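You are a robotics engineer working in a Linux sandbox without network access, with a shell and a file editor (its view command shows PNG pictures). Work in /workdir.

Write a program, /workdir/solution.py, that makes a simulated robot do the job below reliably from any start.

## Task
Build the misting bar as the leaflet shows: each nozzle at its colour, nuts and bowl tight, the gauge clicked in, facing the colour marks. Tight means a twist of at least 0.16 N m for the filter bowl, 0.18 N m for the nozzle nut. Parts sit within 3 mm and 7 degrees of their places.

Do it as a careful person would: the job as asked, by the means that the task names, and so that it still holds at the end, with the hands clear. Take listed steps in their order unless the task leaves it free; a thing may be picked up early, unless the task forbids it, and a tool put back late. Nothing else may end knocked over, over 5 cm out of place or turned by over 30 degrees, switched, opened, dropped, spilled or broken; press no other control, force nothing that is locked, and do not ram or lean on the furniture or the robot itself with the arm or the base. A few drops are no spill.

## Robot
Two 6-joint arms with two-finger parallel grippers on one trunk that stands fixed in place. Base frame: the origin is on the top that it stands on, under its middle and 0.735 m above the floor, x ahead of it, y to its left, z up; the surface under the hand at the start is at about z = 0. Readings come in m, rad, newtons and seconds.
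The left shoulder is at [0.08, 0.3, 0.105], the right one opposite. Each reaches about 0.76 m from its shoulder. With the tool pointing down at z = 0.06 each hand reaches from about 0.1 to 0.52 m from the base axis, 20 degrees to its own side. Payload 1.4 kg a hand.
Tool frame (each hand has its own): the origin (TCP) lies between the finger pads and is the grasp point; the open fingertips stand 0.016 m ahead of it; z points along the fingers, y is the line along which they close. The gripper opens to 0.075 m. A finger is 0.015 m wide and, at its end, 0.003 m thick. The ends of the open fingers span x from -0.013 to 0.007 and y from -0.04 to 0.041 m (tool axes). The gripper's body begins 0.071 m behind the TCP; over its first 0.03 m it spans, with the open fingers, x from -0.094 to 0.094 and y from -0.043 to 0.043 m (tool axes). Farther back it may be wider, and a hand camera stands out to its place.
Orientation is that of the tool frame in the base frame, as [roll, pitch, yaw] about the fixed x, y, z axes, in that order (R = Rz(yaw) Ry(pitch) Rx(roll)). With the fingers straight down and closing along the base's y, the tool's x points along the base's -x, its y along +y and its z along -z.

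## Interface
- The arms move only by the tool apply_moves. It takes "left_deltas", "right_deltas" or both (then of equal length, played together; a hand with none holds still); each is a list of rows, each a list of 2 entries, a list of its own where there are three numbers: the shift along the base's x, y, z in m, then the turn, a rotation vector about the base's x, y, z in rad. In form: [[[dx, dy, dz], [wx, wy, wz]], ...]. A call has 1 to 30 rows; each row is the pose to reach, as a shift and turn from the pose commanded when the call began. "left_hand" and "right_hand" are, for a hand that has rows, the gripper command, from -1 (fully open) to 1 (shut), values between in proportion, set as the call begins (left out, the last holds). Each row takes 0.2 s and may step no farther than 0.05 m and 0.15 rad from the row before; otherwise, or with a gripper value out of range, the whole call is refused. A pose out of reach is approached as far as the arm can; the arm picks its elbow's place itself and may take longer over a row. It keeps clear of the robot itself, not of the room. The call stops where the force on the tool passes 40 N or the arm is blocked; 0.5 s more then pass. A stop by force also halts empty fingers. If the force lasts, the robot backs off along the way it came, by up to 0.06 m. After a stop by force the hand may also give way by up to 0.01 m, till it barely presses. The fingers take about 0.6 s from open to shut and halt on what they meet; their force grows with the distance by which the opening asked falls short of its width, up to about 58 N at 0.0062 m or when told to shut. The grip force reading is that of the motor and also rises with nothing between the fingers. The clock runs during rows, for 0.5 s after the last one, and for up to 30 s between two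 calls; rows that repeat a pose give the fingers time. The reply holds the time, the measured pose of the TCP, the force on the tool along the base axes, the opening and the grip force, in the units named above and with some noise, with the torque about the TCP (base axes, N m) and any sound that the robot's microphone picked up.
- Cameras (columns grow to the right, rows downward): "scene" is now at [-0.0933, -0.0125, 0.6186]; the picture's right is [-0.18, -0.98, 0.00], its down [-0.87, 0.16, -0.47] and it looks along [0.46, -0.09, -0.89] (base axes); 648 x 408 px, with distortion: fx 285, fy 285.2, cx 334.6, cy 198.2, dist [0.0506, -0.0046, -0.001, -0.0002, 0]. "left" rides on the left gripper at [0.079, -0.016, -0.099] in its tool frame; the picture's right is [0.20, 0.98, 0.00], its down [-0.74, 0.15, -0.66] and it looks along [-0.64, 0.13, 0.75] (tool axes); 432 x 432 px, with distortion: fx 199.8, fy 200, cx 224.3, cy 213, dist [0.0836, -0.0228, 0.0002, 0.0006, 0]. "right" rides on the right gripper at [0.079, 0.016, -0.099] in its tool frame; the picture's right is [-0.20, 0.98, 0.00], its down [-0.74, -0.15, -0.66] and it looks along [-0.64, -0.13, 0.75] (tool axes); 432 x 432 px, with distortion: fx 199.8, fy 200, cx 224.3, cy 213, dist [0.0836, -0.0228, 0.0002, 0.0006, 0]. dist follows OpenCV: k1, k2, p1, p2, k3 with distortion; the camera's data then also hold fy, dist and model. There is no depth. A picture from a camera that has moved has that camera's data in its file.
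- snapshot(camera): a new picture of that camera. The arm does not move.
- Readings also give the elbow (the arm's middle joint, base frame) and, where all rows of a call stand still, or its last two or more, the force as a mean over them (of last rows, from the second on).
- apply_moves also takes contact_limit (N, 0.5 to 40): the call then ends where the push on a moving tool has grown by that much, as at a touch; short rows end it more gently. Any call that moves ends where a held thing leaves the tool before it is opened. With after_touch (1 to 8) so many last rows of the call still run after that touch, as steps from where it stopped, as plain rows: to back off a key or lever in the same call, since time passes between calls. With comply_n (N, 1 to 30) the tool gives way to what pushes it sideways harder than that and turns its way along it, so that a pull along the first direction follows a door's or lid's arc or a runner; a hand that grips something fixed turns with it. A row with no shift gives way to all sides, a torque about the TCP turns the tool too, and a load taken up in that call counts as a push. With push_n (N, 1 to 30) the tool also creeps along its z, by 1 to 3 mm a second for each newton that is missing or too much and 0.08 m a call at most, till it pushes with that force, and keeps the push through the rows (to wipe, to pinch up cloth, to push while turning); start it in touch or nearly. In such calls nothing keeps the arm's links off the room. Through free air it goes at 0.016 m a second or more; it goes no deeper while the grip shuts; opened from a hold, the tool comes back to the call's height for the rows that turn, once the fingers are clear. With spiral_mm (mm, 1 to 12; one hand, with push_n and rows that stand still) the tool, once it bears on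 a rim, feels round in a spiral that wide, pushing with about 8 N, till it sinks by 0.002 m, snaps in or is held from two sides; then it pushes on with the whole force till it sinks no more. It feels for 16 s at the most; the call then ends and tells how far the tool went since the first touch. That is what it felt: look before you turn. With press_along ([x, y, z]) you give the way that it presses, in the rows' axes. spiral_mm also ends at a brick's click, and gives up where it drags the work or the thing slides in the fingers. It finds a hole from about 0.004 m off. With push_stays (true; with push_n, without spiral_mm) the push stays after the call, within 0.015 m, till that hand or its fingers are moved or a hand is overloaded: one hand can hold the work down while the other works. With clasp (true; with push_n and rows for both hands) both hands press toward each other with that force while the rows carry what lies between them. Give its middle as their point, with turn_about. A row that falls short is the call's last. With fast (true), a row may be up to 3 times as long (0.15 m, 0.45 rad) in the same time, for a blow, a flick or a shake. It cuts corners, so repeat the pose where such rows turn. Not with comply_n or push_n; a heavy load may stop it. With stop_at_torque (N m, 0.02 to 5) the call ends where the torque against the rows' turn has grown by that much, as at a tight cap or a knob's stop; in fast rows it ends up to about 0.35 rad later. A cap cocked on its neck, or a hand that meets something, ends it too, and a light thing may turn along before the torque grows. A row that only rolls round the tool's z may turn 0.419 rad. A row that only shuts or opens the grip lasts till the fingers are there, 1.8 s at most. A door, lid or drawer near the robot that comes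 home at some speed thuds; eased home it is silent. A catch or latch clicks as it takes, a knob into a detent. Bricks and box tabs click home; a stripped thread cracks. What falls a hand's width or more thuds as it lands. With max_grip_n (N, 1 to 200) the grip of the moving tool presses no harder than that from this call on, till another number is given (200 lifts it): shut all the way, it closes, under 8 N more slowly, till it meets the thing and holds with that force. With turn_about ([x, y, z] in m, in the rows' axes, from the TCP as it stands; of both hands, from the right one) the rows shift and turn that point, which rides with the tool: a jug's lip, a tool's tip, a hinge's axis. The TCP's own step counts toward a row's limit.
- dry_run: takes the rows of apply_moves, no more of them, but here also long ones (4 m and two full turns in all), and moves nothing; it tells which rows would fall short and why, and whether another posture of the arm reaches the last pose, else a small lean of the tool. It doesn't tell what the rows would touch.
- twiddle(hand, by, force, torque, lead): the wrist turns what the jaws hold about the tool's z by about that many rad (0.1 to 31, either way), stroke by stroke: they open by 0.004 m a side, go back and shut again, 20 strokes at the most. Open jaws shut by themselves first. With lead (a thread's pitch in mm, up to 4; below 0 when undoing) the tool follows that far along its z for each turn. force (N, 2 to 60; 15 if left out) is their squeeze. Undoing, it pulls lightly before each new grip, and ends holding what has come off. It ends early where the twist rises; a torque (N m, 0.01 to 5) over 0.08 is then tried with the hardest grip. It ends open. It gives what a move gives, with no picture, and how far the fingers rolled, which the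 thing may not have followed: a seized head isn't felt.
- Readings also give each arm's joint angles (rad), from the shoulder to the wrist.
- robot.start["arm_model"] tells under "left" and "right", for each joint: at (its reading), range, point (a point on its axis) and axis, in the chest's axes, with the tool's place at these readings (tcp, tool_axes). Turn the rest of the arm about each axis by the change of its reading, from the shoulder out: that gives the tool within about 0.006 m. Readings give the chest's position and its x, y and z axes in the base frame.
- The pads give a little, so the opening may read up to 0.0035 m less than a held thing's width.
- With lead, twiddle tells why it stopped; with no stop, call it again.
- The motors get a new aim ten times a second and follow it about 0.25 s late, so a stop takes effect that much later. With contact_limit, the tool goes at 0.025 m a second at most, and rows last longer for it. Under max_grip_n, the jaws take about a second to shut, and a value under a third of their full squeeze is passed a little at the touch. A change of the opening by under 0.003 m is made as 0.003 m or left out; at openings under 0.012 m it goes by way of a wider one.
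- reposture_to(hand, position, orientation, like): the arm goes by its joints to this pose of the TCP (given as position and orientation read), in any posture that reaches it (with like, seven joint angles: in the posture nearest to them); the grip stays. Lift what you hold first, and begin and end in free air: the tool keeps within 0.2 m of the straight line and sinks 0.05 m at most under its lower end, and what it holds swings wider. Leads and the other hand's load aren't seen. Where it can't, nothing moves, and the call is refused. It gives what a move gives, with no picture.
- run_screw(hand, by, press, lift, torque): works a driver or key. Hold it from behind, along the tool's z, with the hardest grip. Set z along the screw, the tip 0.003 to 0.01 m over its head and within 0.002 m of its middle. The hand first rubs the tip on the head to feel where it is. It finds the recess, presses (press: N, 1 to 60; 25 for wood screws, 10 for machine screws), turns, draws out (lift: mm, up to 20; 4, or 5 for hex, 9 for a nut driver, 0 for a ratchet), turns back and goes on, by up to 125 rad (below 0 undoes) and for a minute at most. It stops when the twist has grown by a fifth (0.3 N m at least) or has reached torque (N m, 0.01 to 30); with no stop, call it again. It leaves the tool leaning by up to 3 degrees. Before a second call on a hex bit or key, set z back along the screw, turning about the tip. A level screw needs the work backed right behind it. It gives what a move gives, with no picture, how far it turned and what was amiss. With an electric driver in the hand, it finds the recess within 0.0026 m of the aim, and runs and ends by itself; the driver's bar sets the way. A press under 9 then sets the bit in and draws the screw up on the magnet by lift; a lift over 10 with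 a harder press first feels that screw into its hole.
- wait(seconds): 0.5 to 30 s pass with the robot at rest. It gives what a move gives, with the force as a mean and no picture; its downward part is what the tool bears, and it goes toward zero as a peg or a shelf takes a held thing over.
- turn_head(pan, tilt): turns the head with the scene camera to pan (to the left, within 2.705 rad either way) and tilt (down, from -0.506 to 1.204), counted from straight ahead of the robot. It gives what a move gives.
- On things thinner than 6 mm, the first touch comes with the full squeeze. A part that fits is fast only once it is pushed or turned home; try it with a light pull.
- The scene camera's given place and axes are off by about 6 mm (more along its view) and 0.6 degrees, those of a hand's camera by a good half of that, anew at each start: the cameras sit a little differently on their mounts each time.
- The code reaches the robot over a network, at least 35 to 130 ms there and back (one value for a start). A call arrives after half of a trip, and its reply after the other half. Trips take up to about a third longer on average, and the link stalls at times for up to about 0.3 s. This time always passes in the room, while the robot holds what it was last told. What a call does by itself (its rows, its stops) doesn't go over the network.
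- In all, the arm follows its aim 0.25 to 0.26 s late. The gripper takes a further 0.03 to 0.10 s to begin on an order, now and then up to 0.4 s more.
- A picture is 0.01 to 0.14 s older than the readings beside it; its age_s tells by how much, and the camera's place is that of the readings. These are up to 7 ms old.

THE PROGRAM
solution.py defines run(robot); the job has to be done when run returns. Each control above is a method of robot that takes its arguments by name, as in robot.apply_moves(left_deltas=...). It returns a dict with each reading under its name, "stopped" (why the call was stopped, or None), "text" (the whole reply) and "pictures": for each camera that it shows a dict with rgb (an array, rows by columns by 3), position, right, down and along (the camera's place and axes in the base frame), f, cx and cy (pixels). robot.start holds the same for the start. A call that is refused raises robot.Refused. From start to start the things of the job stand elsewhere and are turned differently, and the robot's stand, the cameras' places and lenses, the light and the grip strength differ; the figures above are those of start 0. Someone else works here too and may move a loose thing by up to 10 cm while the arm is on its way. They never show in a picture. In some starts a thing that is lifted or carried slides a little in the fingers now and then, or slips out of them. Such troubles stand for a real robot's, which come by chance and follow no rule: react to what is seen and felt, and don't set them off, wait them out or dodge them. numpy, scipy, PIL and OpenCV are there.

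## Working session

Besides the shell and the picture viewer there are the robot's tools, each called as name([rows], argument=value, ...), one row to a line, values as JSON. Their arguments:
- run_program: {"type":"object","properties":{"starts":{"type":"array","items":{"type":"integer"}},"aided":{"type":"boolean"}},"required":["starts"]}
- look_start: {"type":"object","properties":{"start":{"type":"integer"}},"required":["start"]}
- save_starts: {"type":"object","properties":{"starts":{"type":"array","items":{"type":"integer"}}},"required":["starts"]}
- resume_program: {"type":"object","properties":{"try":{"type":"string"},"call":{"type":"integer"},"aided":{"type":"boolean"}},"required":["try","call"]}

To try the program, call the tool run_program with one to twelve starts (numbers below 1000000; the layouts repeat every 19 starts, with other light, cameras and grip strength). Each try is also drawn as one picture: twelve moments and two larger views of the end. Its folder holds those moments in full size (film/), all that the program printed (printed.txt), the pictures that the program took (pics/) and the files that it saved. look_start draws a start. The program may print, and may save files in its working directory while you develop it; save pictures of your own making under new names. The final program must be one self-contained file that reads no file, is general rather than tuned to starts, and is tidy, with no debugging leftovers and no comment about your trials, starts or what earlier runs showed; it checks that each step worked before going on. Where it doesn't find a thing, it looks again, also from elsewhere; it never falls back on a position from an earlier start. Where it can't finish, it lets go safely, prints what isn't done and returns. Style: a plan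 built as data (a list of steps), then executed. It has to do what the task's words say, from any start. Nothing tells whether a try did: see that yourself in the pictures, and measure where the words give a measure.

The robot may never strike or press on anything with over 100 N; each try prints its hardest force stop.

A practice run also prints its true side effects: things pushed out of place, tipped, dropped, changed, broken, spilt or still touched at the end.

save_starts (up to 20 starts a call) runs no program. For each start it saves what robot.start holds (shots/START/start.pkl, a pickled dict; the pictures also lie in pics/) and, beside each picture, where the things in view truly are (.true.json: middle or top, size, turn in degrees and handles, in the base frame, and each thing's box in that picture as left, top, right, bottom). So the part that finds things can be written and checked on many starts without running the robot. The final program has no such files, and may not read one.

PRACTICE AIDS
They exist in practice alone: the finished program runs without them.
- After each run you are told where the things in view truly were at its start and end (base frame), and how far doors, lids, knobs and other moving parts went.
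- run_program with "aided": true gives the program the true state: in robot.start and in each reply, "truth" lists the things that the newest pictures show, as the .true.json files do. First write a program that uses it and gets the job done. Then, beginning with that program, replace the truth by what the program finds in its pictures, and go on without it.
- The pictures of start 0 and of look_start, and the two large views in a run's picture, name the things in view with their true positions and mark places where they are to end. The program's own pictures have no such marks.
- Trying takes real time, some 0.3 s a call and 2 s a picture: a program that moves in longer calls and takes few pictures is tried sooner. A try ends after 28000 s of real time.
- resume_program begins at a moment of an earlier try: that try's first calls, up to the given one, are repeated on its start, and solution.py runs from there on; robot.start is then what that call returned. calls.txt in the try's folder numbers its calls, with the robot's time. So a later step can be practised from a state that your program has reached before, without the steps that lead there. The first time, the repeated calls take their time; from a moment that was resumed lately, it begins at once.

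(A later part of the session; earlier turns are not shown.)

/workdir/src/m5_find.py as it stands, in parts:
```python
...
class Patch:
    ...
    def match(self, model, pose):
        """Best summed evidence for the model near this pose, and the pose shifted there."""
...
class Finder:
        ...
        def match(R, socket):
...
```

```bash
cd /workdir; grep -n "=====\|!!!" runs/012_start7/log.txt | head -20; grep -n "stroke\|push\|<apply\|   bowl \[\|inspect" runs/012_start7/log.txt | cut -c1-230 | head -64
```

```text
60:[82 216s c67] ===== screen in the filter head
104:[131 292s c74] ===== bowl screwed over the screen
208:[270 633s c85] !!! the bowl is not in its place
209:[270 633s c85] ===== bowl screwed over the screen
103:[131 292s c74] inspect 0.74 [ 0.6 -1.2 -0. ] screen [376.   19.8  95. ] tip 2 | err [ 2.  -0.2 -0. ] tilt 0 yaw -83.0 true [374.  20.  95.]
139:[169 352s c80] inspect 0.40 [-0.4  0.1  3.2] bowl [375.4  19.8 107.4] tip 1 | err [ 0.4 -0.2  0.4] tilt 0 yaw -101.0 true [375.  20. 107.]
140:[169 352s c80] stroke left 205 tilt 5
144:[174 364s c80]   stroke 0 12 0.0437 0.0433 [-1.8 -2.  -0.4] lag [  8.  -6.  26.  15.  -5. -11.] [ 5.6 -5.2  5. ] [0.09 0.31 0.11] None
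145:[176 366s c80]    bowl [375.   20.7 104.1] tip 1 | err [ 0.   0.7 -0.9] tilt 0 yaw 60.0 true [375.  20. 105.]
148:[180 384s c80]   stroke 1 12 0.0483 0.0483 [-2.1 -1.8 -8.1] lag [  5. -19.  15.  25. -11. -19.] [ 6.7 -4.8  3.3] [-0.17 -0.06  0.08] None
149:[182 385s c81]    bowl [375.3  20.7 103.9] tip 2 | err [ 0.3  0.7 -0.1] tilt 0 yaw -136.0 true [375.  20. 104.]
152:[186 402s c81]   stroke 2 12 0.0471 0.0467 [-2.1 -2.  -6.9] lag [  6. -16.  15.  24.  -8. -12.] [ 6.8 -5.9  3.8] [0.09 0.12 0.11] None
153:[188 404s c81]    bowl [375.4  20.6 101.7] tip 2 | err [ 0.4  0.6 -1.3] tilt 0 yaw 27.0 true [375.  20. 103.]
156:[192 421s c81]   stroke 3 12 0.0483 0.0483 [-2.2 -1.6 -6.6] lag [  5. -18.  19.  19. -11. -16.] [ 2.6 -2.6  0.4] [-0.19 -0.13  0.09] None
157:[194 422s c81]    bowl [375.9  21.1 100.2] tip 3 | err [ 0.9  1.1 -0.8] tilt 0 yaw -169.0 true [375.  20. 101.]
160:[198 435s c81]   <apply_moves> stopped in row 4 (left hand): the held thing left the tool; the commanded pose is now the measured one 
161:[198 435s c81]   stroke 4 12 0.0467 0.0414 [ 2.7  0.7 -2. ] lag [0. 0. 0. 0. 0. 0.] [ 0.9 -0.5  2.4] [-0.09 -0.1  -0.12] stopped in row 4 (left hand): the held thing left the tool; the commanded pose is now the measured one
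162:[200 436s c81]    bowl [377.   20.6  99.5] tip 3 | err [ 2.   0.6 -1.5] tilt 0 yaw -172.0 true [375.  20. 101.]
165:[205 459s c81]   stroke 5 12 0.0483 0.0479 [  2.1   1.1 -10.2] lag [ 12. -28.  19.  30. -22. -53.] [ 6.3 -3.9  3. ] [-0.02 -0.14  0.21] None
166:[207 460s c81]    bowl [376.7  21.2  97.7] tip 3 | err [ 1.7  1.2 -1.3] tilt 0 yaw -100.0 true [375.  20.  99.]
169:[212 476s c81]   <apply_moves> stopped in row 18 (left hand): the held thing left the tool; the commanded pose is now the measured one 
170:[212 476s c81]   stroke 6 12 0.0467 0.0315 [ 15.  -18.1  -6.9] lag [0. 0. 0. 0. 0. 0.] [-3.   4.3 -4.5] [-0.01  0.09 -0.14] stopped in row 18 (left hand): the held thing left the tool; the commanded pose is now the measured on
171:[214 478s c82]    bowl [376.7  21.5  97.7] tip 3 | err [ 1.7  1.5 -1.3] tilt 0 yaw -100.0 true [375.  20.  99.]
174:[219 498s c82]   stroke 7 12 0.0433 0.0414 [10.8  9.1 -6.1] lag [ 14. -23.  18.  36. -85. -81.] [ 8.5 -5.2  2.7] [ 0.08 -0.07  0.26] None
175:[221 500s c82]    bowl [376.4  21.7  98.1] tip 3 | err [ 1.4  1.7 -0.9] tilt 0 yaw -100.0 true [375.  20.  99.]
178:[225 515s c82]   <apply_moves> stopped in row 19 (left hand): the held thing left the tool; the commanded pose is now the measured one 
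179:[225 515s c82]   stroke 8 12 0.0452 0.0209 [ 17.2 -24.1  -4.5] lag [0. 0. 0. 0. 0. 0.] [-3.2  3.2 -3.7] [-0.01  0.11 -0.06] stopped in row 19 (left hand): the held thing left the tool; the commanded pose is now the measured on
180:[227 516s c82]    bowl [375.3  21.   97.3] tip 3 | err [ 0.3  1.  -1.7] tilt 0 yaw -100.0 true [375.  20.  99.]
183:[233 536s c82]   <apply_moves> stopped in row 4 (left hand): the held thing left the tool; the commanded pose is now the measured one 
184:[233 536s c82]   stroke 9 12 0.0456 0.0 [ 13.1 -31.5  -5.9] lag [0. 0. 0. 0. 0. 0.] [ 1.5 -2.   0.5] [-0.06 -0.03  0.01] stopped in row 4 (left hand): the held thing left the tool; the commanded pose is now the measured one
185:[235 537s c82]    bowl [375.8  21.5  98. ] tip 3 | err [ 0.8  1.5 -1. ] tilt 0 yaw -100.0 true [375.  20.  99.]
188:[241 559s c82]   stroke 10 20 0.046 0.0414 [14.4 12.8 -5.3] lag [ 25.  -3.  -9.  59. -89. -62.] [ 7.5 -0.7  1.4] [-0.06  0.11  0.53] None
189:[243 560s c83]    bowl [376.6  21.7  97.4] tip 3 | err [ 1.6  1.7 -1.6] tilt 0 yaw -100.0 true [375.  20.  99.]
192:[248 580s c83]   <apply_moves> stopped in row 15 (left hand): the held thing left the tool; the commanded pose is now the measured one 
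193:[248 580s c83]   stroke 11 30 0.0433 0.0 [-21.7 -20.4  -7. ] lag [0. 0. 0. 0. 0. 0.] [ 0.  -0.4  0.3] [-0.02  0.    0.02] stopped in row 15 (left hand): the held thing left the tool; the commanded pose is now the measured one
194:[250 581s c83]    bowl [376.9  22.   97.2] tip 3 | err [ 1.9  2.  -1.8] tilt 0 yaw -100.0 true [375.  20.  99.]
197:[254 596s c83]   <apply_moves> stopped in row 9 (left hand): the held thing left the tool; the commanded pose is now the measured one 
198:[254 596s c83]   stroke 12 45 0.0467 0.0 [33.4  2.1 -6.8] lag [0. 0. 0. 0. 0. 0.] [0.6 0.2 0.7] [0.1  0.06 0.02] stopped in row 9 (left hand): the held thing left the tool; the commanded pose is now the measured one
199:[256 597s c83]    bowl [376.9  21.9  96.8] tip 3 | err [ 2.9  1.9 -2.2] tilt 0 yaw -100.0 true [374.  20.  99.]
202:[261 616s c83]   <apply_moves> stopped in row 13 (left hand): the held thing left the tool; the commanded pose is now the measured one 
203:[261 616s c83]   stroke 13 58 0.0471 0.0 [ 32.6 -10.6  -6.3] lag [0. 0. 0. 0. 0. 0.] [-1.4  0.6 -1. ] [-0.03 -0.01 -0.08] stopped in row 13 (left hand): the held thing left the tool; the commanded pose is now the measured one
204:[263 618s c83]    bowl [376.8  21.3  94.7] tip 2 | err [ 2.8  0.3 -4.3] tilt 0 yaw -99.0 true [374.  21.  99.]
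207:[270 633s c84] inspect 0.33 [-0.2 -0.2 -1.3] bowl [376.1  19.7 103. ] tip 1 | err [ 2.1 -1.3  4. ] tilt 0 yaw -99.0 true [374.  21.  99.]
232:[317 746s c97]   <apply_moves> None left hand out of reach, approached as far as the arm can: row 1 (row 1: the arm would meet the other arm; short by 0.007 m and 0.052 rad)
```

```bash
cd /workdir; ls -l --time-style=full-iso runs/012_start*/log.txt runs/012_start0/tiles/0000* runs/012_start0/*.png; ls runs/012_start7; sed -n '205,274p' runs/012_start7/log.txt | cut -c1-200; cat runs/012_start7/printed.txt | head -30
```

```text
-rw-r--r-- 1 agent agent 1551851 1970-01-01 00:00:00.000000000 +0000 runs/012_start0/film.png
-rw-r--r-- 1 agent agent   60771 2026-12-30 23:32:44.031395800 +0000 runs/012_start0/log.txt
-rw-r--r-- 1 agent agent   30896 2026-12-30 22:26:13.255575022 +0000 runs/012_start0/tiles/0000_0003_cal.jpg
-rw-r--r-- 1 agent agent   40644 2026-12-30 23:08:50.827859975 +0000 runs/012_start1/log.txt
-rw-r--r-- 1 agent agent   19227 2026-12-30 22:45:03.731524253 +0000 runs/012_start2/log.txt
-rw-r--r-- 1 agent agent    4956 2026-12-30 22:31:51.467559833 +0000 runs/012_start4/log.txt
-rw-r--r-- 1 agent agent   18748 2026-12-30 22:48:04.709884934 +0000 runs/012_start6/log.txt
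-rw-r--r-- 1 agent agent   21039 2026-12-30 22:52:23.643504497 +0000 runs/012_start7/log.txt
calls.txt
ckpt
film
film.png
log.txt
pics
printed.txt
rec.pkl
solution.py
tiles
views
[270 633s c84]    sight 0.73 166 [-1.  -0.2  0. ] [-0.04  0.03 -0.02]
[270 633s c84]    sight 0.65 152 [-0.9  1.2 -0.3] [0.03 0.01 0.04]
[270 633s c84] inspect 0.33 [-0.2 -0.2 -1.3] bowl [376.1  19.7 103. ] tip 1 | err [ 2.1 -1.3  4. ] tilt 0 yaw -99.0 true [374.  21.  99.]
[270 633s c85] !!! the bowl is not in its place
[270 633s c85] ===== bowl screwed over the screen
[270 633s c85] missing ['bowl'] 0
[272 638s c86] missing ['bowl'] 0
[274 642s c87] found 1.82 strainer [166.7  54.4  10.3] tip 0 | err [-0.3 -0.6 -0.7] tilt 0 yaw 176.0 true [167.  55.  11.]
[274 642s c87] missing ['bowl'] 0
[277 652s c89] missing ['bowl'] 0
[280 661s c89] missing ['bowl'] 0
[283 668s c90] missing ['bowl'] 0
[285 671s c90] missing ['bowl'] 0
[287 674s c91] missing ['bowl'] 0
[289 678s c91] missing ['bowl'] 0
[292 687s c92] missing ['bowl'] 0
[294 690s c92] missing ['bowl'] 0
[296 696s c93] missing ['bowl'] 0
[299 704s c93] missing ['bowl'] 0
[301 707s c94] missing ['bowl'] 0
[303 710s c94] missing ['bowl'] 0
[305 716s c95] missing ['bowl'] 0
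[307 720s c95] missing ['bowl'] 0
[309 725s c95] missing ['bowl'] 0
[311 730s c96] missing ['bowl'] 0
[313 737s c96] missing ['bowl'] 0
[316 745s c97] missing ['bowl'] 0
[317 746s c97]   <apply_moves> None left hand out of reach, approached as far as the arm can: row 1 (row 1: the arm would meet the other arm; short by 0.007 m and 0.052 rad)
[317 746s c97] Traceback (most recent call last):
  File "solution.py", line 15, in run
    job.work()
    ~~~~~~~~^^
  File "/workdir/src/mb_job.py", line 132, in work
    self.perform(step)
    ~~~~~~~~~~~~^^^^^^
  File "/workdir/src/mb_job.py", line 95, in perform
    self.fit(step)
    ~~~~~~~~^^^^^^
  File "/workdir/src/mb_job.py", line 78, in fit
    arm = self.fetch(self.loose_part(step), goal, self.shunned)
                     ~~~~~~~~~~~~~~~^^^^^^
  File "/workdir/src/mb_job.py", line 68, in loose_part
    self.search_again(step.kind, self.last_seen)
    ~~~~~~~~~~~~~~~~~^^^^^^^^^^^^^^^^^^^^^^^^^^^
  File "/workdir/src/m9_scout.py", line 209, in search_again
    self.search([kind], ground, unseen, [], [], 30)
    ~~~~~~~~~~~^^^^^^^^^^^^^^^^^^^^^^^^^^^^^^^^^^^^
  File "/workdir/src/m9_scout.py", line 197, in search
    view = self.look_from_best({arm: sight(arm) @ np.float32(unseen) * self.novelty(arm, views)
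                                for arm in self.arms})
  File "/workdir/src/m9_scout.py", line 82, in look_from_best
    self.travel(arm, q, arm.OPEN)
    ~~~~~~~~~~~^^^^^^^^^^^^^^^^^^
  File "/workdir/src/m9_scout.py", line 63, in travel
    arm.anchor()
    ~~~~~~~~~~^^
  File "/workdir/src/m6_arm.py", line 80, in anchor
    self.note(self.robot.reposture_to(hand=self.hand, position=pose.p.tolist(), like=np.insert(q, 2, 0).tolist(),
              ~~~~~~~~~~~~~~~~~~~~~~~^^^^^^^^^^^^^^^^^^^^^^^^^^^^^^^^^^^^^^^^^^^^^^^^^^^^^^^^^^^^^^^^^^^^^^^^^^^^
                                      orientation=Rotation.from_matrix(pose.R).as_euler("xyz").tolist()))
                                      ^^^^^^^^^^^^^^^^^^^^^^^^^^^^^^^^^^^^^^^^^^^^^^^^^^^^^^^^^^^^^^^^^^
  File "/workdir/src/devtrace.py", line 47, in f
    r=getattr(s.robot,n)(**k); S.calls+=1; s.take(r); S.last=r
           ~~~~~~~~~~~~^^
Refused: it found no way there; nothing moved

the left arm cannot get out of the way
the left arm cannot get out of the way
bowl screwed over the screen: the bowl is not in its place
the left arm cannot get out of the way
the left arm cannot get out of the way
the left arm cannot get out of the way
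the left arm was stopped: out of reach
 67, in call
           ~~~~~~~~~~~~^^
Refused: it found no way there; nothing moved
```

```bash
cd /workdir; sed -n '48,64p' runs/012_start4/log.txt | cut -c1-250; cat runs/012_start4/printed.txt; grep -n "=====\|!!!\|--- leg\|put down" runs/012_start{1,2}/log.txt | cut -c1-200
```

```text
[56 129s c45] ===== screen in the filter head
[56 129s c46] --- leg right tilt 40 style 1 total 0.9 [ 1.36  0.67  1.33  0.49  1.28 -0.35] goal
[58 159s c52] !!! no clear way for the right arm
[58 159s c52] ===== screen in the filter head
[58 159s c52] --- leg right tilt 45 style 1 total 1.0 [ 1.39  0.58  1.54  0.23  1.45 -0.1 ] goal
[60 170s c52]   <apply_moves> None right hand out of reach, approached as far as the arm can: row 17 (row 17: the arm would meet the other arm; short by 0.012 m and 0.017 rad)
[60 170s c52] !!! the right arm was stopped: out of reach
[60 170s c52] ===== screen in the filter head
[60 170s c52] --- leg right tilt 35 style 1 total 1.2 [1.47 0.72 1.21 0.61 1.82 0.37] goal
[61 171s c52] !!! the left arm cannot get out of the way
[61 171s c52] ===== screen in the filter head
[61 171s c53] --- leg right tilt 35 style 2 total 1.2 [ 1.35  0.8   1.03  0.83  1.18 -0.63] goal
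[61 171s c53] !!! the left arm cannot get out of the way
[61 171s c53] ===== screen in the filter head
[61 171s c53] --- leg right tilt 40 style 1 total 1.6 [ 1.36  0.67  1.33  0.49  1.28 -0.35] goal
[61 171s c53] !!! the left arm cannot get out of the way
[61 171s c53] undone ['screen in the filter head', 'bowl screwed over the screen']
screen in the filter head: no clear way for the right arm
screen in the filter head: the right arm was stopped: out of reach
screen in the filter head: the left arm cannot get out of the way
screen in the filter head: the left arm cannot get out of the way
screen in the filter head: the left arm cannot get out of the way
runs/012_start1/log.txt:50:[61 175s c54] ===== gauge clicked in, facing the marks
runs/012_start1/log.txt:51:[61 175s c56] --- leg left tilt -90 style 2 total 6.7 [0.12 0.68 1.27 1.01 1.53 0.16] (array([246.8,  -6.5,  19. ]), False)
runs/012_start1/log.txt:61:[75 201s c58] put down 2.0 tip 90
runs/012_start1/log.txt:62:[77 204s c58] --- leg right tilt 60 style 4 total 4.4 [ 1.4   0.61  1.61  1.16  2.03 -1.15] (array([445.2, 201.2,  14.5]), True)
runs/012_start1/log.txt:70:[91 228s c59] !!! the gauge cannot be put there as it is held
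runs/012_start1/log.txt:72:[96 234s c60] put down 4.4 tip 90
runs/012_start1/log.txt:73:[98 236s c60] ===== gauge clicked in, facing the marks
runs/012_start1/log.txt:74:[98 236s c60] --- leg right tilt 60 style 4 total 4.5 [ 1.42  0.29  2.09  0.72  2.07 -1.72] (array([445.2, 201.2,  14.5]), True)
runs/012_start1/log.txt:84:[109 251s c61] !!! the gauge cannot be put there as it is held
runs/012_start1/log.txt:86:[114 257s c62] put down 2.5 tip 85
runs/012_start1/log.txt:87:[116 260s c62] ===== gauge clicked in, facing the marks
runs/012_start1/log.txt:88:[116 260s c62] --- leg right tilt 60 style 4 total 5.2 [ 1.42  0.29  2.08  0.72  2.07 -1.72] (array([445.2, 201.2,  14.5]), True)
runs/012_start1/log.txt:96:[128 277s c63] !!! the gauge cannot be put there as it is held
runs/012_start1/log.txt:98:[133 282s c63] put down 2.0 tip 85
runs/012_start1/log.txt:99:[135 285s c63] ===== gauge clicked in, facing the marks
runs/012_start1/log.txt:100:[135 285s c63] --- leg left tilt 60 style 4 total 5.3 [ 1.48  0.19  2.21  0.64  2.06 -1.68] (array([445.2, 201.2,  14.5]), True)
runs/012_start1/log.txt:282:[332 636s c78] !!! the gauge does not go in
runs/012_start1/log.txt:284:[337 646s c79] put down 4.2 tip 90
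runs/012_start1/log.txt:285:[339 649s c79] ===== gauge clicked in, facing the marks
runs/012_start1/log.txt:286:[339 649s c79] --- leg left tilt 55 style 4 total 5.6 [ 1.51  0.2   2.25  0.59  2.14 -1.65] (array([445.2, 201.2,  14.5]), True)
runs/012_start1/log.txt:464:[540 991s c91] !!! the gauge does not go in
runs/012_start2/log.txt:48:[58 140s c45] ===== strainer in the red port
runs/012_start2/log.txt:49:[58 140s c45] --- leg right tilt 10 style 1 total 0.3 [1.17 0.61 1.35 0.95 1.57 0.09] goal
runs/012_start2/log.txt:53:[62 171s c46] !!! the strainer is not where it was
runs/012_start2/log.txt:54:[62 171s c46] ===== strainer in the red port
runs/012_start2/log.txt:55:[62 171s c47] --- leg left tilt 15 style 1 total 0.3 [0.43 0.11 2.06 0.69 1.57 0.1 ] goal
runs/012_start2/log.txt:91:[103 239s c52] ===== strainer in the yellow port
runs/012_start2/log.txt:92:[103 239s c55] --- leg right tilt 85 style 2 total 3.5 [1.07 0.44 1.63 0.9  1.6  0.5 ] (array([158.1,   4.1,  13.6]), False)
runs/012_start2/log.txt:103:[119 269s c58] put down 0.4 tip 77
runs/012_start2/log.txt:104:[121 272s c58] --- leg left tilt 50 style 1 total 1.5 [0.83 0.29 2.06 0.87 1.1  1.35] goal
runs/012_start2/log.txt:129:[150 324s c63] ===== strainer in the green port
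runs/012_start2/log.txt:130:[150 324s c63] --- leg right tilt 15 style 1 total 0.4 [1.38 0.7  1.19 1.03 1.76 0.96] goal
runs/012_start2/log.txt:158:[179 370s c67] ===== strainer in the blue port
runs/012_start2/log.txt:159:[179 370s c67] --- leg left tilt 50 style 3 total 2.3 [1.47 0.6  1.62 1.31 1.78 0.1 ] goal
runs/012_start2/log.txt:166:[188 389s c68] !!! the fingers missed the strainer
runs/012_start2/log.txt:167:[188 389s c68] ===== strainer in the blue port
runs/012_start2/log.txt:168:[188 389s c71] --- leg left tilt 80 style 3 total 4.1 [1.49 0.17 2.08 0.83 1.8  0.01] (array([172. ,  57.8,  13.6]), False)
runs/012_start2/log.txt:179:[204 415s c73] put down -1.5 tip 77
runs/012_start2/log.txt:180:[206 418s c74] --- leg left tilt 50 style 2 total 1.5 [ 1.47  0.52  1.72  1.24  1.8  -0.55] goal
runs/012_start2/log.txt:208:[237 462s c78] ===== green nozzle on its strainer
runs/012_start2/log.txt:209:[237 462s c79] --- leg right tilt 120 style 2 total 6.4 [-1.01 -0.25  2.42  0.63  1.74  0.61] (array([174.4,  -4.1,  18.8]), False)
runs/012_start2/log.txt:218:[255 498s c83] put down 2.1 tip 99
runs/012_start2/log.txt:219:[257 500s c83] --- leg left tilt -55 style 2 total 3.6 [ 1.33 -0.28  2.63  0.01  1.75  0.23] goal
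runs/012_start2/log.txt:220:[258 504s c88] !!! no clear way for the left arm
runs/012_start2/log.txt:221:[258 504s c88] ===== green nozzle on its strainer
runs/012_start2/log.txt:222:[258 504s c88] --- leg left tilt -55 style 2 total 4.3 [ 1.33 -0.28  2.63  0.01  1.75  0.23] goal
runs/012_start2/log.txt:223:[258 504s c93] !!! no clear way for the left arm
runs/012_start2/log.txt:224:[258 504s c93] ===== green nozzle on its strainer
runs/012_start2/log.txt:225:[258 504s c93] --- leg left tilt -55 style 2 total 5.0 [ 1.33 -0.28  2.63  0.01  1.75  0.23] goal
runs/012_start2/log.txt:226:[258 504s c98] !!! no clear way for the left arm
runs/012_start2/log.txt:227:[258 504s c98] ===== green nozzle on its strainer
runs/012_start2/log.txt:228:[258 504s c98] --- leg left tilt -55 style 2 total 5.7 [ 1.33 -0.28  2.63  0.01  1.75  0.23] goal
runs/012_start2/log.txt:229:[258 504s c103] !!! no clear way for the left arm
runs/012_start2/log.txt:230:[258 504s c103] ===== green nozzle on its strainer
runs/012_start2/log.txt:231:[258 504s c103] --- leg left tilt -55 style 2 total 6.4 [ 1.33 -0.28  2.63  0.01  1.75  0.23] goal
runs/012_start2/log.txt:232:[258 504s c107] !!! no clear way for the left arm
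```

```bash
cd /workdir; cat > dev/rt.py <<'E'
import sys,glob,os,re
for r in sys.argv[1:]:
  for d in sorted(glob.glob(f'/workdir/runs/{r}*')):
    T={}
    for l in open(d+'/log.txt'):
        m=re.match(r'\[(\d+) (\d+)s c(\d+)',l)
        if m: T[int(m[1])]=int(m[2])
    F=sorted(glob.glob(d+'/views/*.pkl')); t0=os.path.getmtime(F[0])
    P=[(int(f[-8:-4]),os.path.getmtime(f)-t0) for f in F if int(f[-8:-4]) in T]
    print(d[-11:],' '.join(f'{c}:{T[c]}s/{t:.0f}' for c,t in P[::max(len(P)//12,1)]))
E
python3 dev/rt.py 012; head -5 runs/012_start0/calls.txt; sed -n '215,230p' runs/012_start0/calls.txt | cut -c1-150
```

```text
/012_start0 3:5s/0 37:87s/143 83:199s/368 128:259s/511 180:337s/684 244:468s/1050 338:726s/1572 424:942s/2079 469:1016s/2415 516:1115s/2924 568:1194s/3114 609:1266s/3431 655:1360s/3916
/012_start1 3:5s/0 27:65s/108 52:122s/206 91:228s/455 140:300s/630 182:379s/819 229:454s/1088 273:529s/1264 321:613s/1512 367:694s/1751 412:770s/1966 461:848s/2155 507:931s/2389
/012_start2 3:5s/0 16:31s/46 29:61s/97 42:97s/160 56:134s/221 74:192s/358 98:232s/446 124:282s/540 145:317s/631 165:348s/691 183:379s/763 210:422s/905 232:455s/992
/012_start4 3:5s/0 7:12s/14 11:22s/31 15:32s/48 19:40s/61 24:51s/79 28:58s/91 36:80s/130 40:90s/147 44:100s/163 49:114s/184 54:126s/203
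/012_start6 3:5s/0 15:34s/48 28:67s/103 43:112s/178 55:162s/274 67:190s/321 84:221s/379 102:249s/449 126:284s/530 150:319s/603 170:347s/653 194:397s/789 224:491s/1080 262:599s/1295
/012_start7 3:6s/0 19:41s/61 36:76s/126 53:118s/193 73:197s/368 95:235s/431 126:285s/561 153:323s/642 188:404s/863 243:560s/1242 280:661s/1430 299:704s/1486 316:745s/1548
1 2.2 s reposture_to
2 4.8 s apply_moves
3 4.8 s snapshot
4 8.5 s apply_moves
5 8.6 s snapshot
215 386.0 s snapshot
216 389.5 s apply_moves
217 389.6 s snapshot
218 393.9 s apply_moves
219 393.9 s snapshot
220 396.0 s apply_moves
221 397.3 s apply_moves
222 403.9 s apply_moves
223 405.1 s apply_moves
224 405.1 s snapshot
225 411.8 s apply_moves
226 413.0 s apply_moves
227 419.8 s apply_moves
228 420.9 s apply_moves
229 421.0 s snapshot
230 427.7 s apply_moves
```

```bash
cd /workdir; sed -n '50,135p' runs/012_start1/log.txt | cut -c1-190
```

```text
[61 175s c54] ===== gauge clicked in, facing the marks
[61 175s c56] --- leg left tilt -90 style 2 total 6.7 [0.12 0.68 1.27 1.01 1.53 0.16] (array([246.8,  -6.5,  19. ]), False)
[64 185s c56] cal left 0.50 116 [3.2] 13 3 
[64 185s c57] recheck 1.08 gauge [499.8 235.4  18.8] tip 95 | err [-1.2 -0.6 -0.2] tilt 90 yaw -90.0 true [501. 236.  19.]
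[66 188s c57] last 0.41 gauge [497.7 234.8  20.4] tip 101 | err [-3.3 -1.2  1.4] tilt 90 yaw -90.0 true [501. 236.  19.]
[66 188s c57]    trim [ 0.2 -0.3] [ 0.2 -0.3]
[67 189s c57] pick at [-0.1  0.5 -1.3] [ 0.7  6.9 -1.2]
[68 191s c57] gripped 0.0414 0.041600000000000005
[70 192s c57]    doubt hold 0.37 2.9
[70 192s c58] held 0.68 [-4.1 -0.3 11.9] [-0.9 13.6  0.5] gauge [500.9 235.5  38.5] tip 87 | err [ 0.9 -0.5 -1.5] tilt 89 yaw -89.0 true [500. 236.  40.]
[72 197s c58] held 0.68 [-0.2 -0.6  0.1] [ 0.4 -0.1  0.8] gauge [234.4  11.5  42.7] tip 92 | err [ 2.4 -1.5  1.7] tilt 94 yaw -122.0 true [232.  13.  41.]
[75 201s c58] put down 2.0 tip 90
[77 204s c58] --- leg right tilt 60 style 4 total 4.4 [ 1.4   0.61  1.61  1.16  2.03 -1.15] (array([445.2, 201.2,  14.5]), True)
[81 215s c59] cal right 0.68 338 [5.6] 11 2 
[81 215s c59] recheck 1.41 gauge [233.8  17.3  21.1] tip 84 | err [-0.2  1.3  2.1] tilt 90 yaw -121.0 true [234.  16.  19.]
[83 218s c59] last 0.70 gauge [234.   18.3  20.7] tip 84 | err [-0.   2.3  1.7] tilt 90 yaw -121.0 true [234.  16.  19.]
[84 221s c59]    trim [-0.6  3.5] [3, 4] [0.5 0.9] [0.5 0.9]
[88 225s c59] pick at [-0.4 -0.5  1.2] [-1.5  1.6  0.1]
[89 226s c59] gripped 0.0418 0.041600000000000005
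[91 228s c59] held 0.62 [ 1.7 -0.2 -2.1] [-0.3  3.3 -0.1] gauge [235.4  16.6  46.6] tip 87 | err [1.4 0.6 2.6] tilt 90 yaw -121.0 true [234.  16.  44.]
[91 228s c59] !!! the gauge cannot be put there as it is held
[93 230s c60] held 0.47 [ 0.5  0.2 -0.8] [-0.4  1.1 -0. ] gauge [235.5  12.1  39.9] tip 90 | err [0.5 2.1 3.9] tilt 92 yaw -91.0 true [235.  10.  36.]
[96 234s c60] put down 4.4 tip 90
[98 236s c60] ===== gauge clicked in, facing the marks
[98 236s c60] --- leg right tilt 60 style 4 total 4.5 [ 1.42  0.29  2.09  0.72  2.07 -1.72] (array([445.2, 201.2,  14.5]), True)
[100 238s c60] cal right 0.53 216 [5.2] 12 2 
[100 238s c60] recheck 1.35 gauge [233.9   9.   21.4] tip 82 | err [-1.1  1.   2.4] tilt 90 yaw -90.0 true [235.   8.  19.]
[100 238s c60] GONE -0.31 strainer [185.5 126.5   9.8] tip 0 | err [ 1.5 -2.5 -1.2] tilt 0 yaw 55.0 true [184. 129.  11.]
[100 238s c61] found 1.62 strainer [181.8 135.1  10.4] tip 1 | err [-2.2  6.1 -0.6] tilt 0 yaw 55.0 true [184. 129.  11.]
[102 242s c61] last 0.65 gauge [234.4   9.3  20.6] tip 83 | err [-0.6  1.3  1.6] tilt 90 yaw -90.0 true [235.   8.  19.]
[103 245s c61]    trim [-0.5  3.4] [3, 4] [0.8 0.4] [0.8 0.4]
[106 248s c61] pick at [-1.1 -0.2  1.2] [-2.4  1.9  0.1]
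[107 250s c61] gripped 0.0414 0.041600000000000005
[109 251s c61] held 0.50 [ 2.5  0.6 -3.9] [-1.9  5.3 -0.1] gauge [235.7   7.4  48.7] tip 88 | err [0.7 0.4 3.7] tilt 90 yaw -90.0 true [235.   7.  45.]
[109 251s c61] !!! the gauge cannot be put there as it is held
[111 252s c62] held 0.48 [ 0.2  0.1 -0.3] [-0.3  0.3  0. ] gauge [235.9  11.7  41. ] tip 90 | err [-0.1  0.7  4. ] tilt 91 yaw -88.0 true [236.  11.  37.]
[114 257s c62] put down 2.5 tip 85
[116 260s c62] ===== gauge clicked in, facing the marks
[116 260s c62] --- leg right tilt 60 style 4 total 5.2 [ 1.42  0.29  2.08  0.72  2.07 -1.72] (array([445.2, 201.2,  14.5]), True)
[118 262s c62] cal right 0.73 223 [7.3] 13 2 
[118 262s c62] recheck 1.32 gauge [234.   10.4  21.2] tip 82 | err [-1.   0.4  2.2] tilt 90 yaw -88.0 true [235.  10.  19.]
[120 264s c63] last 0.65 gauge [234.9  10.6  20.3] tip 83 | err [-0.1  0.6  1.3] tilt 90 yaw -88.0 true [235.  10.  19.]
[122 271s c63]    trim [0.4 2.5] [3, 5] [0.3 1.5] [3] [0.1 0.6]
[125 274s c63] pick at [-0.1 -0.5 -0. ] [-2.6  1.8  0.4]
[126 276s c63] gripped 0.041 0.041600000000000005
[128 277s c63] held 0.49 [ 2.3  0.3 -3.6] [-0.8  5.4  0.1] gauge [236.3   8.9  48.1] tip 88 | err [ 1.3 -0.1  3.1] tilt 90 yaw -88.0 true [235.   9.  45.]
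[128 277s c63] !!! the gauge cannot be put there as it is held
[130 279s c63] held 0.46 [-0.  0. -0.] [-0.2 -0.  -0. ] gauge [235.9  12.1  43.6] tip 85 | err [ 1.9 -0.9  3.6] tilt 87 yaw -88.0 true [234.  13.  40.]
[133 282s c63] put down 2.0 tip 85
[135 285s c63] ===== gauge clicked in, facing the marks
[135 285s c63] --- leg left tilt 60 style 4 total 5.3 [ 1.48  0.19  2.21  0.64  2.06 -1.68] (array([445.2, 201.2,  14.5]), True)
[138 298s c65] cal left 0.86 228 [6.7] 14 5 
[138 298s c65] recheck 1.32 gauge [233.2   9.7  21. ] tip 84 | err [-0.8 -1.3  2. ] tilt 90 yaw -89.0 true [234.  11.  19.]
[140 300s c66] last 0.63 gauge [233.8   9.7  20.3] tip 84 | err [-0.2 -1.3  1.3] tilt 90 yaw -89.0 true [234.  11.  19.]
[141 304s c66]    trim [ 2.2 -3.2] [3, 4] [0.2 0.6] [0.2 0.6]
[143 306s c66] pick at [-0.1 -1.   1.8] [-0.3  0.1  0.6]
[144 307s c66] gripped 0.0414 0.041600000000000005
[146 309s c66] held 0.71 [ 1.1 -0.1 -1.2] [ 0.6  1.3 -0.3] gauge [233.6  11.1  48.7] tip 85 | err [-0.4 -0.9  1.7] tilt 90 yaw -89.0 true [234.  12.  47.]
[148 314s c66] held 0.71 [-0.3 -0.1  0.5] [ 0.3 -0.3  0.2] gauge [463.9 202.6  71.6] tip 2 | err [-1.1 -1.4 -1.4] tilt 6 yaw -3.0 true [465. 204.  73.]
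[148 314s c66]    sight 0.45 113 [-1.9  0.1 -1.2] [ 0.02  0.04 -0.05]
[148 314s c66]   over [-2.8  2.9 -0. ] turn 1.1
[151 317s c66] held 0.78 [-0.1  0.   0. ] [-0.1 -0.2 -0. ] gauge [462.9 203.6  61.1] tip 1 | err [-1.1 -0.4 -0.9] tilt 5 yaw -3.0 true [464. 204.  62.]
[151 317s c66]    sight 0.38 110 [-1.7  0.3 -1. ] [ 0.02  0.04 -0.07]
[151 317s c66]   line up [ 2.6 -3.8] 2.6 tip 0.8
[154 327s c67]    trim [ 2.6 -3.8] [4, 5] [-0.2 -2.4] [4, 5] [ 0.3 -1.8] [4] [ 0.3 -1.4]
[155 327s c67] held 0.71 [-0.8  0.1  1. ] [-0.1 -1.5  0.1] gauge [463.8 201.9  62. ] tip 2 | err [-0.2 -1.1 -1. ] tilt 5 yaw -4.0 true [464. 203.  63.]
[155 327s c67]    sight 0.44 113 [-1.6 -0.2 -1.4] [ 0.05  0.04 -0.11]
[155 327s c67]   line up [ 1.3 -0.9] 3.6 tip 2.4
[158 337s c67]    trim [ 1.3 -0.9] [4, 5] [-1.6 -0.4] [4, 5] [-0.2 -0.9] [4, 5] [ 0.4 -1. ]
[159 337s c67] held 0.73 [-0.5  0.1  0.6] [-0.2 -0.9 -0. ] gauge [463.2 202.5  61.3] tip 3 | err [-0.8 -1.5 -1.7] tilt 5 yaw -4.0 true [464. 204.  63.]
[159 337s c67]    sight 0.12 113 [-0.8  0.2 -0. ] [-0.01  0.02 -0.03]
[159 337s c67]   line up [ 1.6 -1.2] 2.9 tip 3.1
[161 343s c67]    trim [ 1.6 -1.2] [4, 5] [-1.4 -1. ] [4, 5] [ 0. -0.] [ 0. -0.]
[162 343s c67] held 0.66 [-0.3  0.   0.3] [-0.1 -0.6 -0. ] gauge [463.4 202.2  61.8] tip 4 | err [-0.6 -1.8 -1.2] tilt 6 yaw -4.0 true [464. 204.  63.]
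[162 343s c67]    sight 0.46 114 [-1.  -0.4 -1.5] [ 0.05  0.04 -0.13]
[162 343s c67]   line up [ 0.4 -0.9] 4.9 tip 3.8
[164 346s c67]   tap 0 sunk -0.8 [ 0.4 -0.2  0.8] bearing 4.7
[165 346s c67] held 0.75 [ 1.  -0.1 -1.2] [ 0.1  1.9 -0.1] gauge [462.8 202.6  57.7] tip 2 | err [-0.2 -1.4 -2.3] tilt 5 yaw -4.0 true [463. 204.  60.]
[165 346s c67]    sight 0.15 90 [-0.8 -0.2  0.4] [-0.02  0.01 -0.01]
[165 346s c67]   touch [-1.5  2.  -0.8] [-0.3  3.7  0.8]
[168 348s c68] held 0.67 [-1.1  0.2  2. ] [ 0.3 -3.   0.2] gauge [462.9 206.2  58.8] tip 5 | err [-0.1  2.2 -1.2] tilt 5 yaw -4.0 true [463. 204.  60.]
[168 348s c68]    sight 0.12 90 [-0.8  0.1  0.1] [-0.01  0.01 -0.01]
[168 348s c68]   line up [ 1.6 -3.8] 0.5 tip 4.6
[171 358s c68]    trim [ 1.6 -3.8] [4, 5] [ 0.  -1.6] [4, 5] [-0.9 -1.5] [4, 5] [ 0.4 -1.5]
[172 358s c68] held 0.73 [ 0.8 -0.1 -0.8] [-0.1  1.3 -0.1] gauge [463.3 205.2  60.7] tip 4 | err [-0.7  2.2 -0.3] tilt 5 yaw -4.0 true [464. 203.  61.]
[172 358s c68]    sight 0.43 110 [-1.1 -0.7 -1. ] [ 0.04  0.04 -0.1 ]
```

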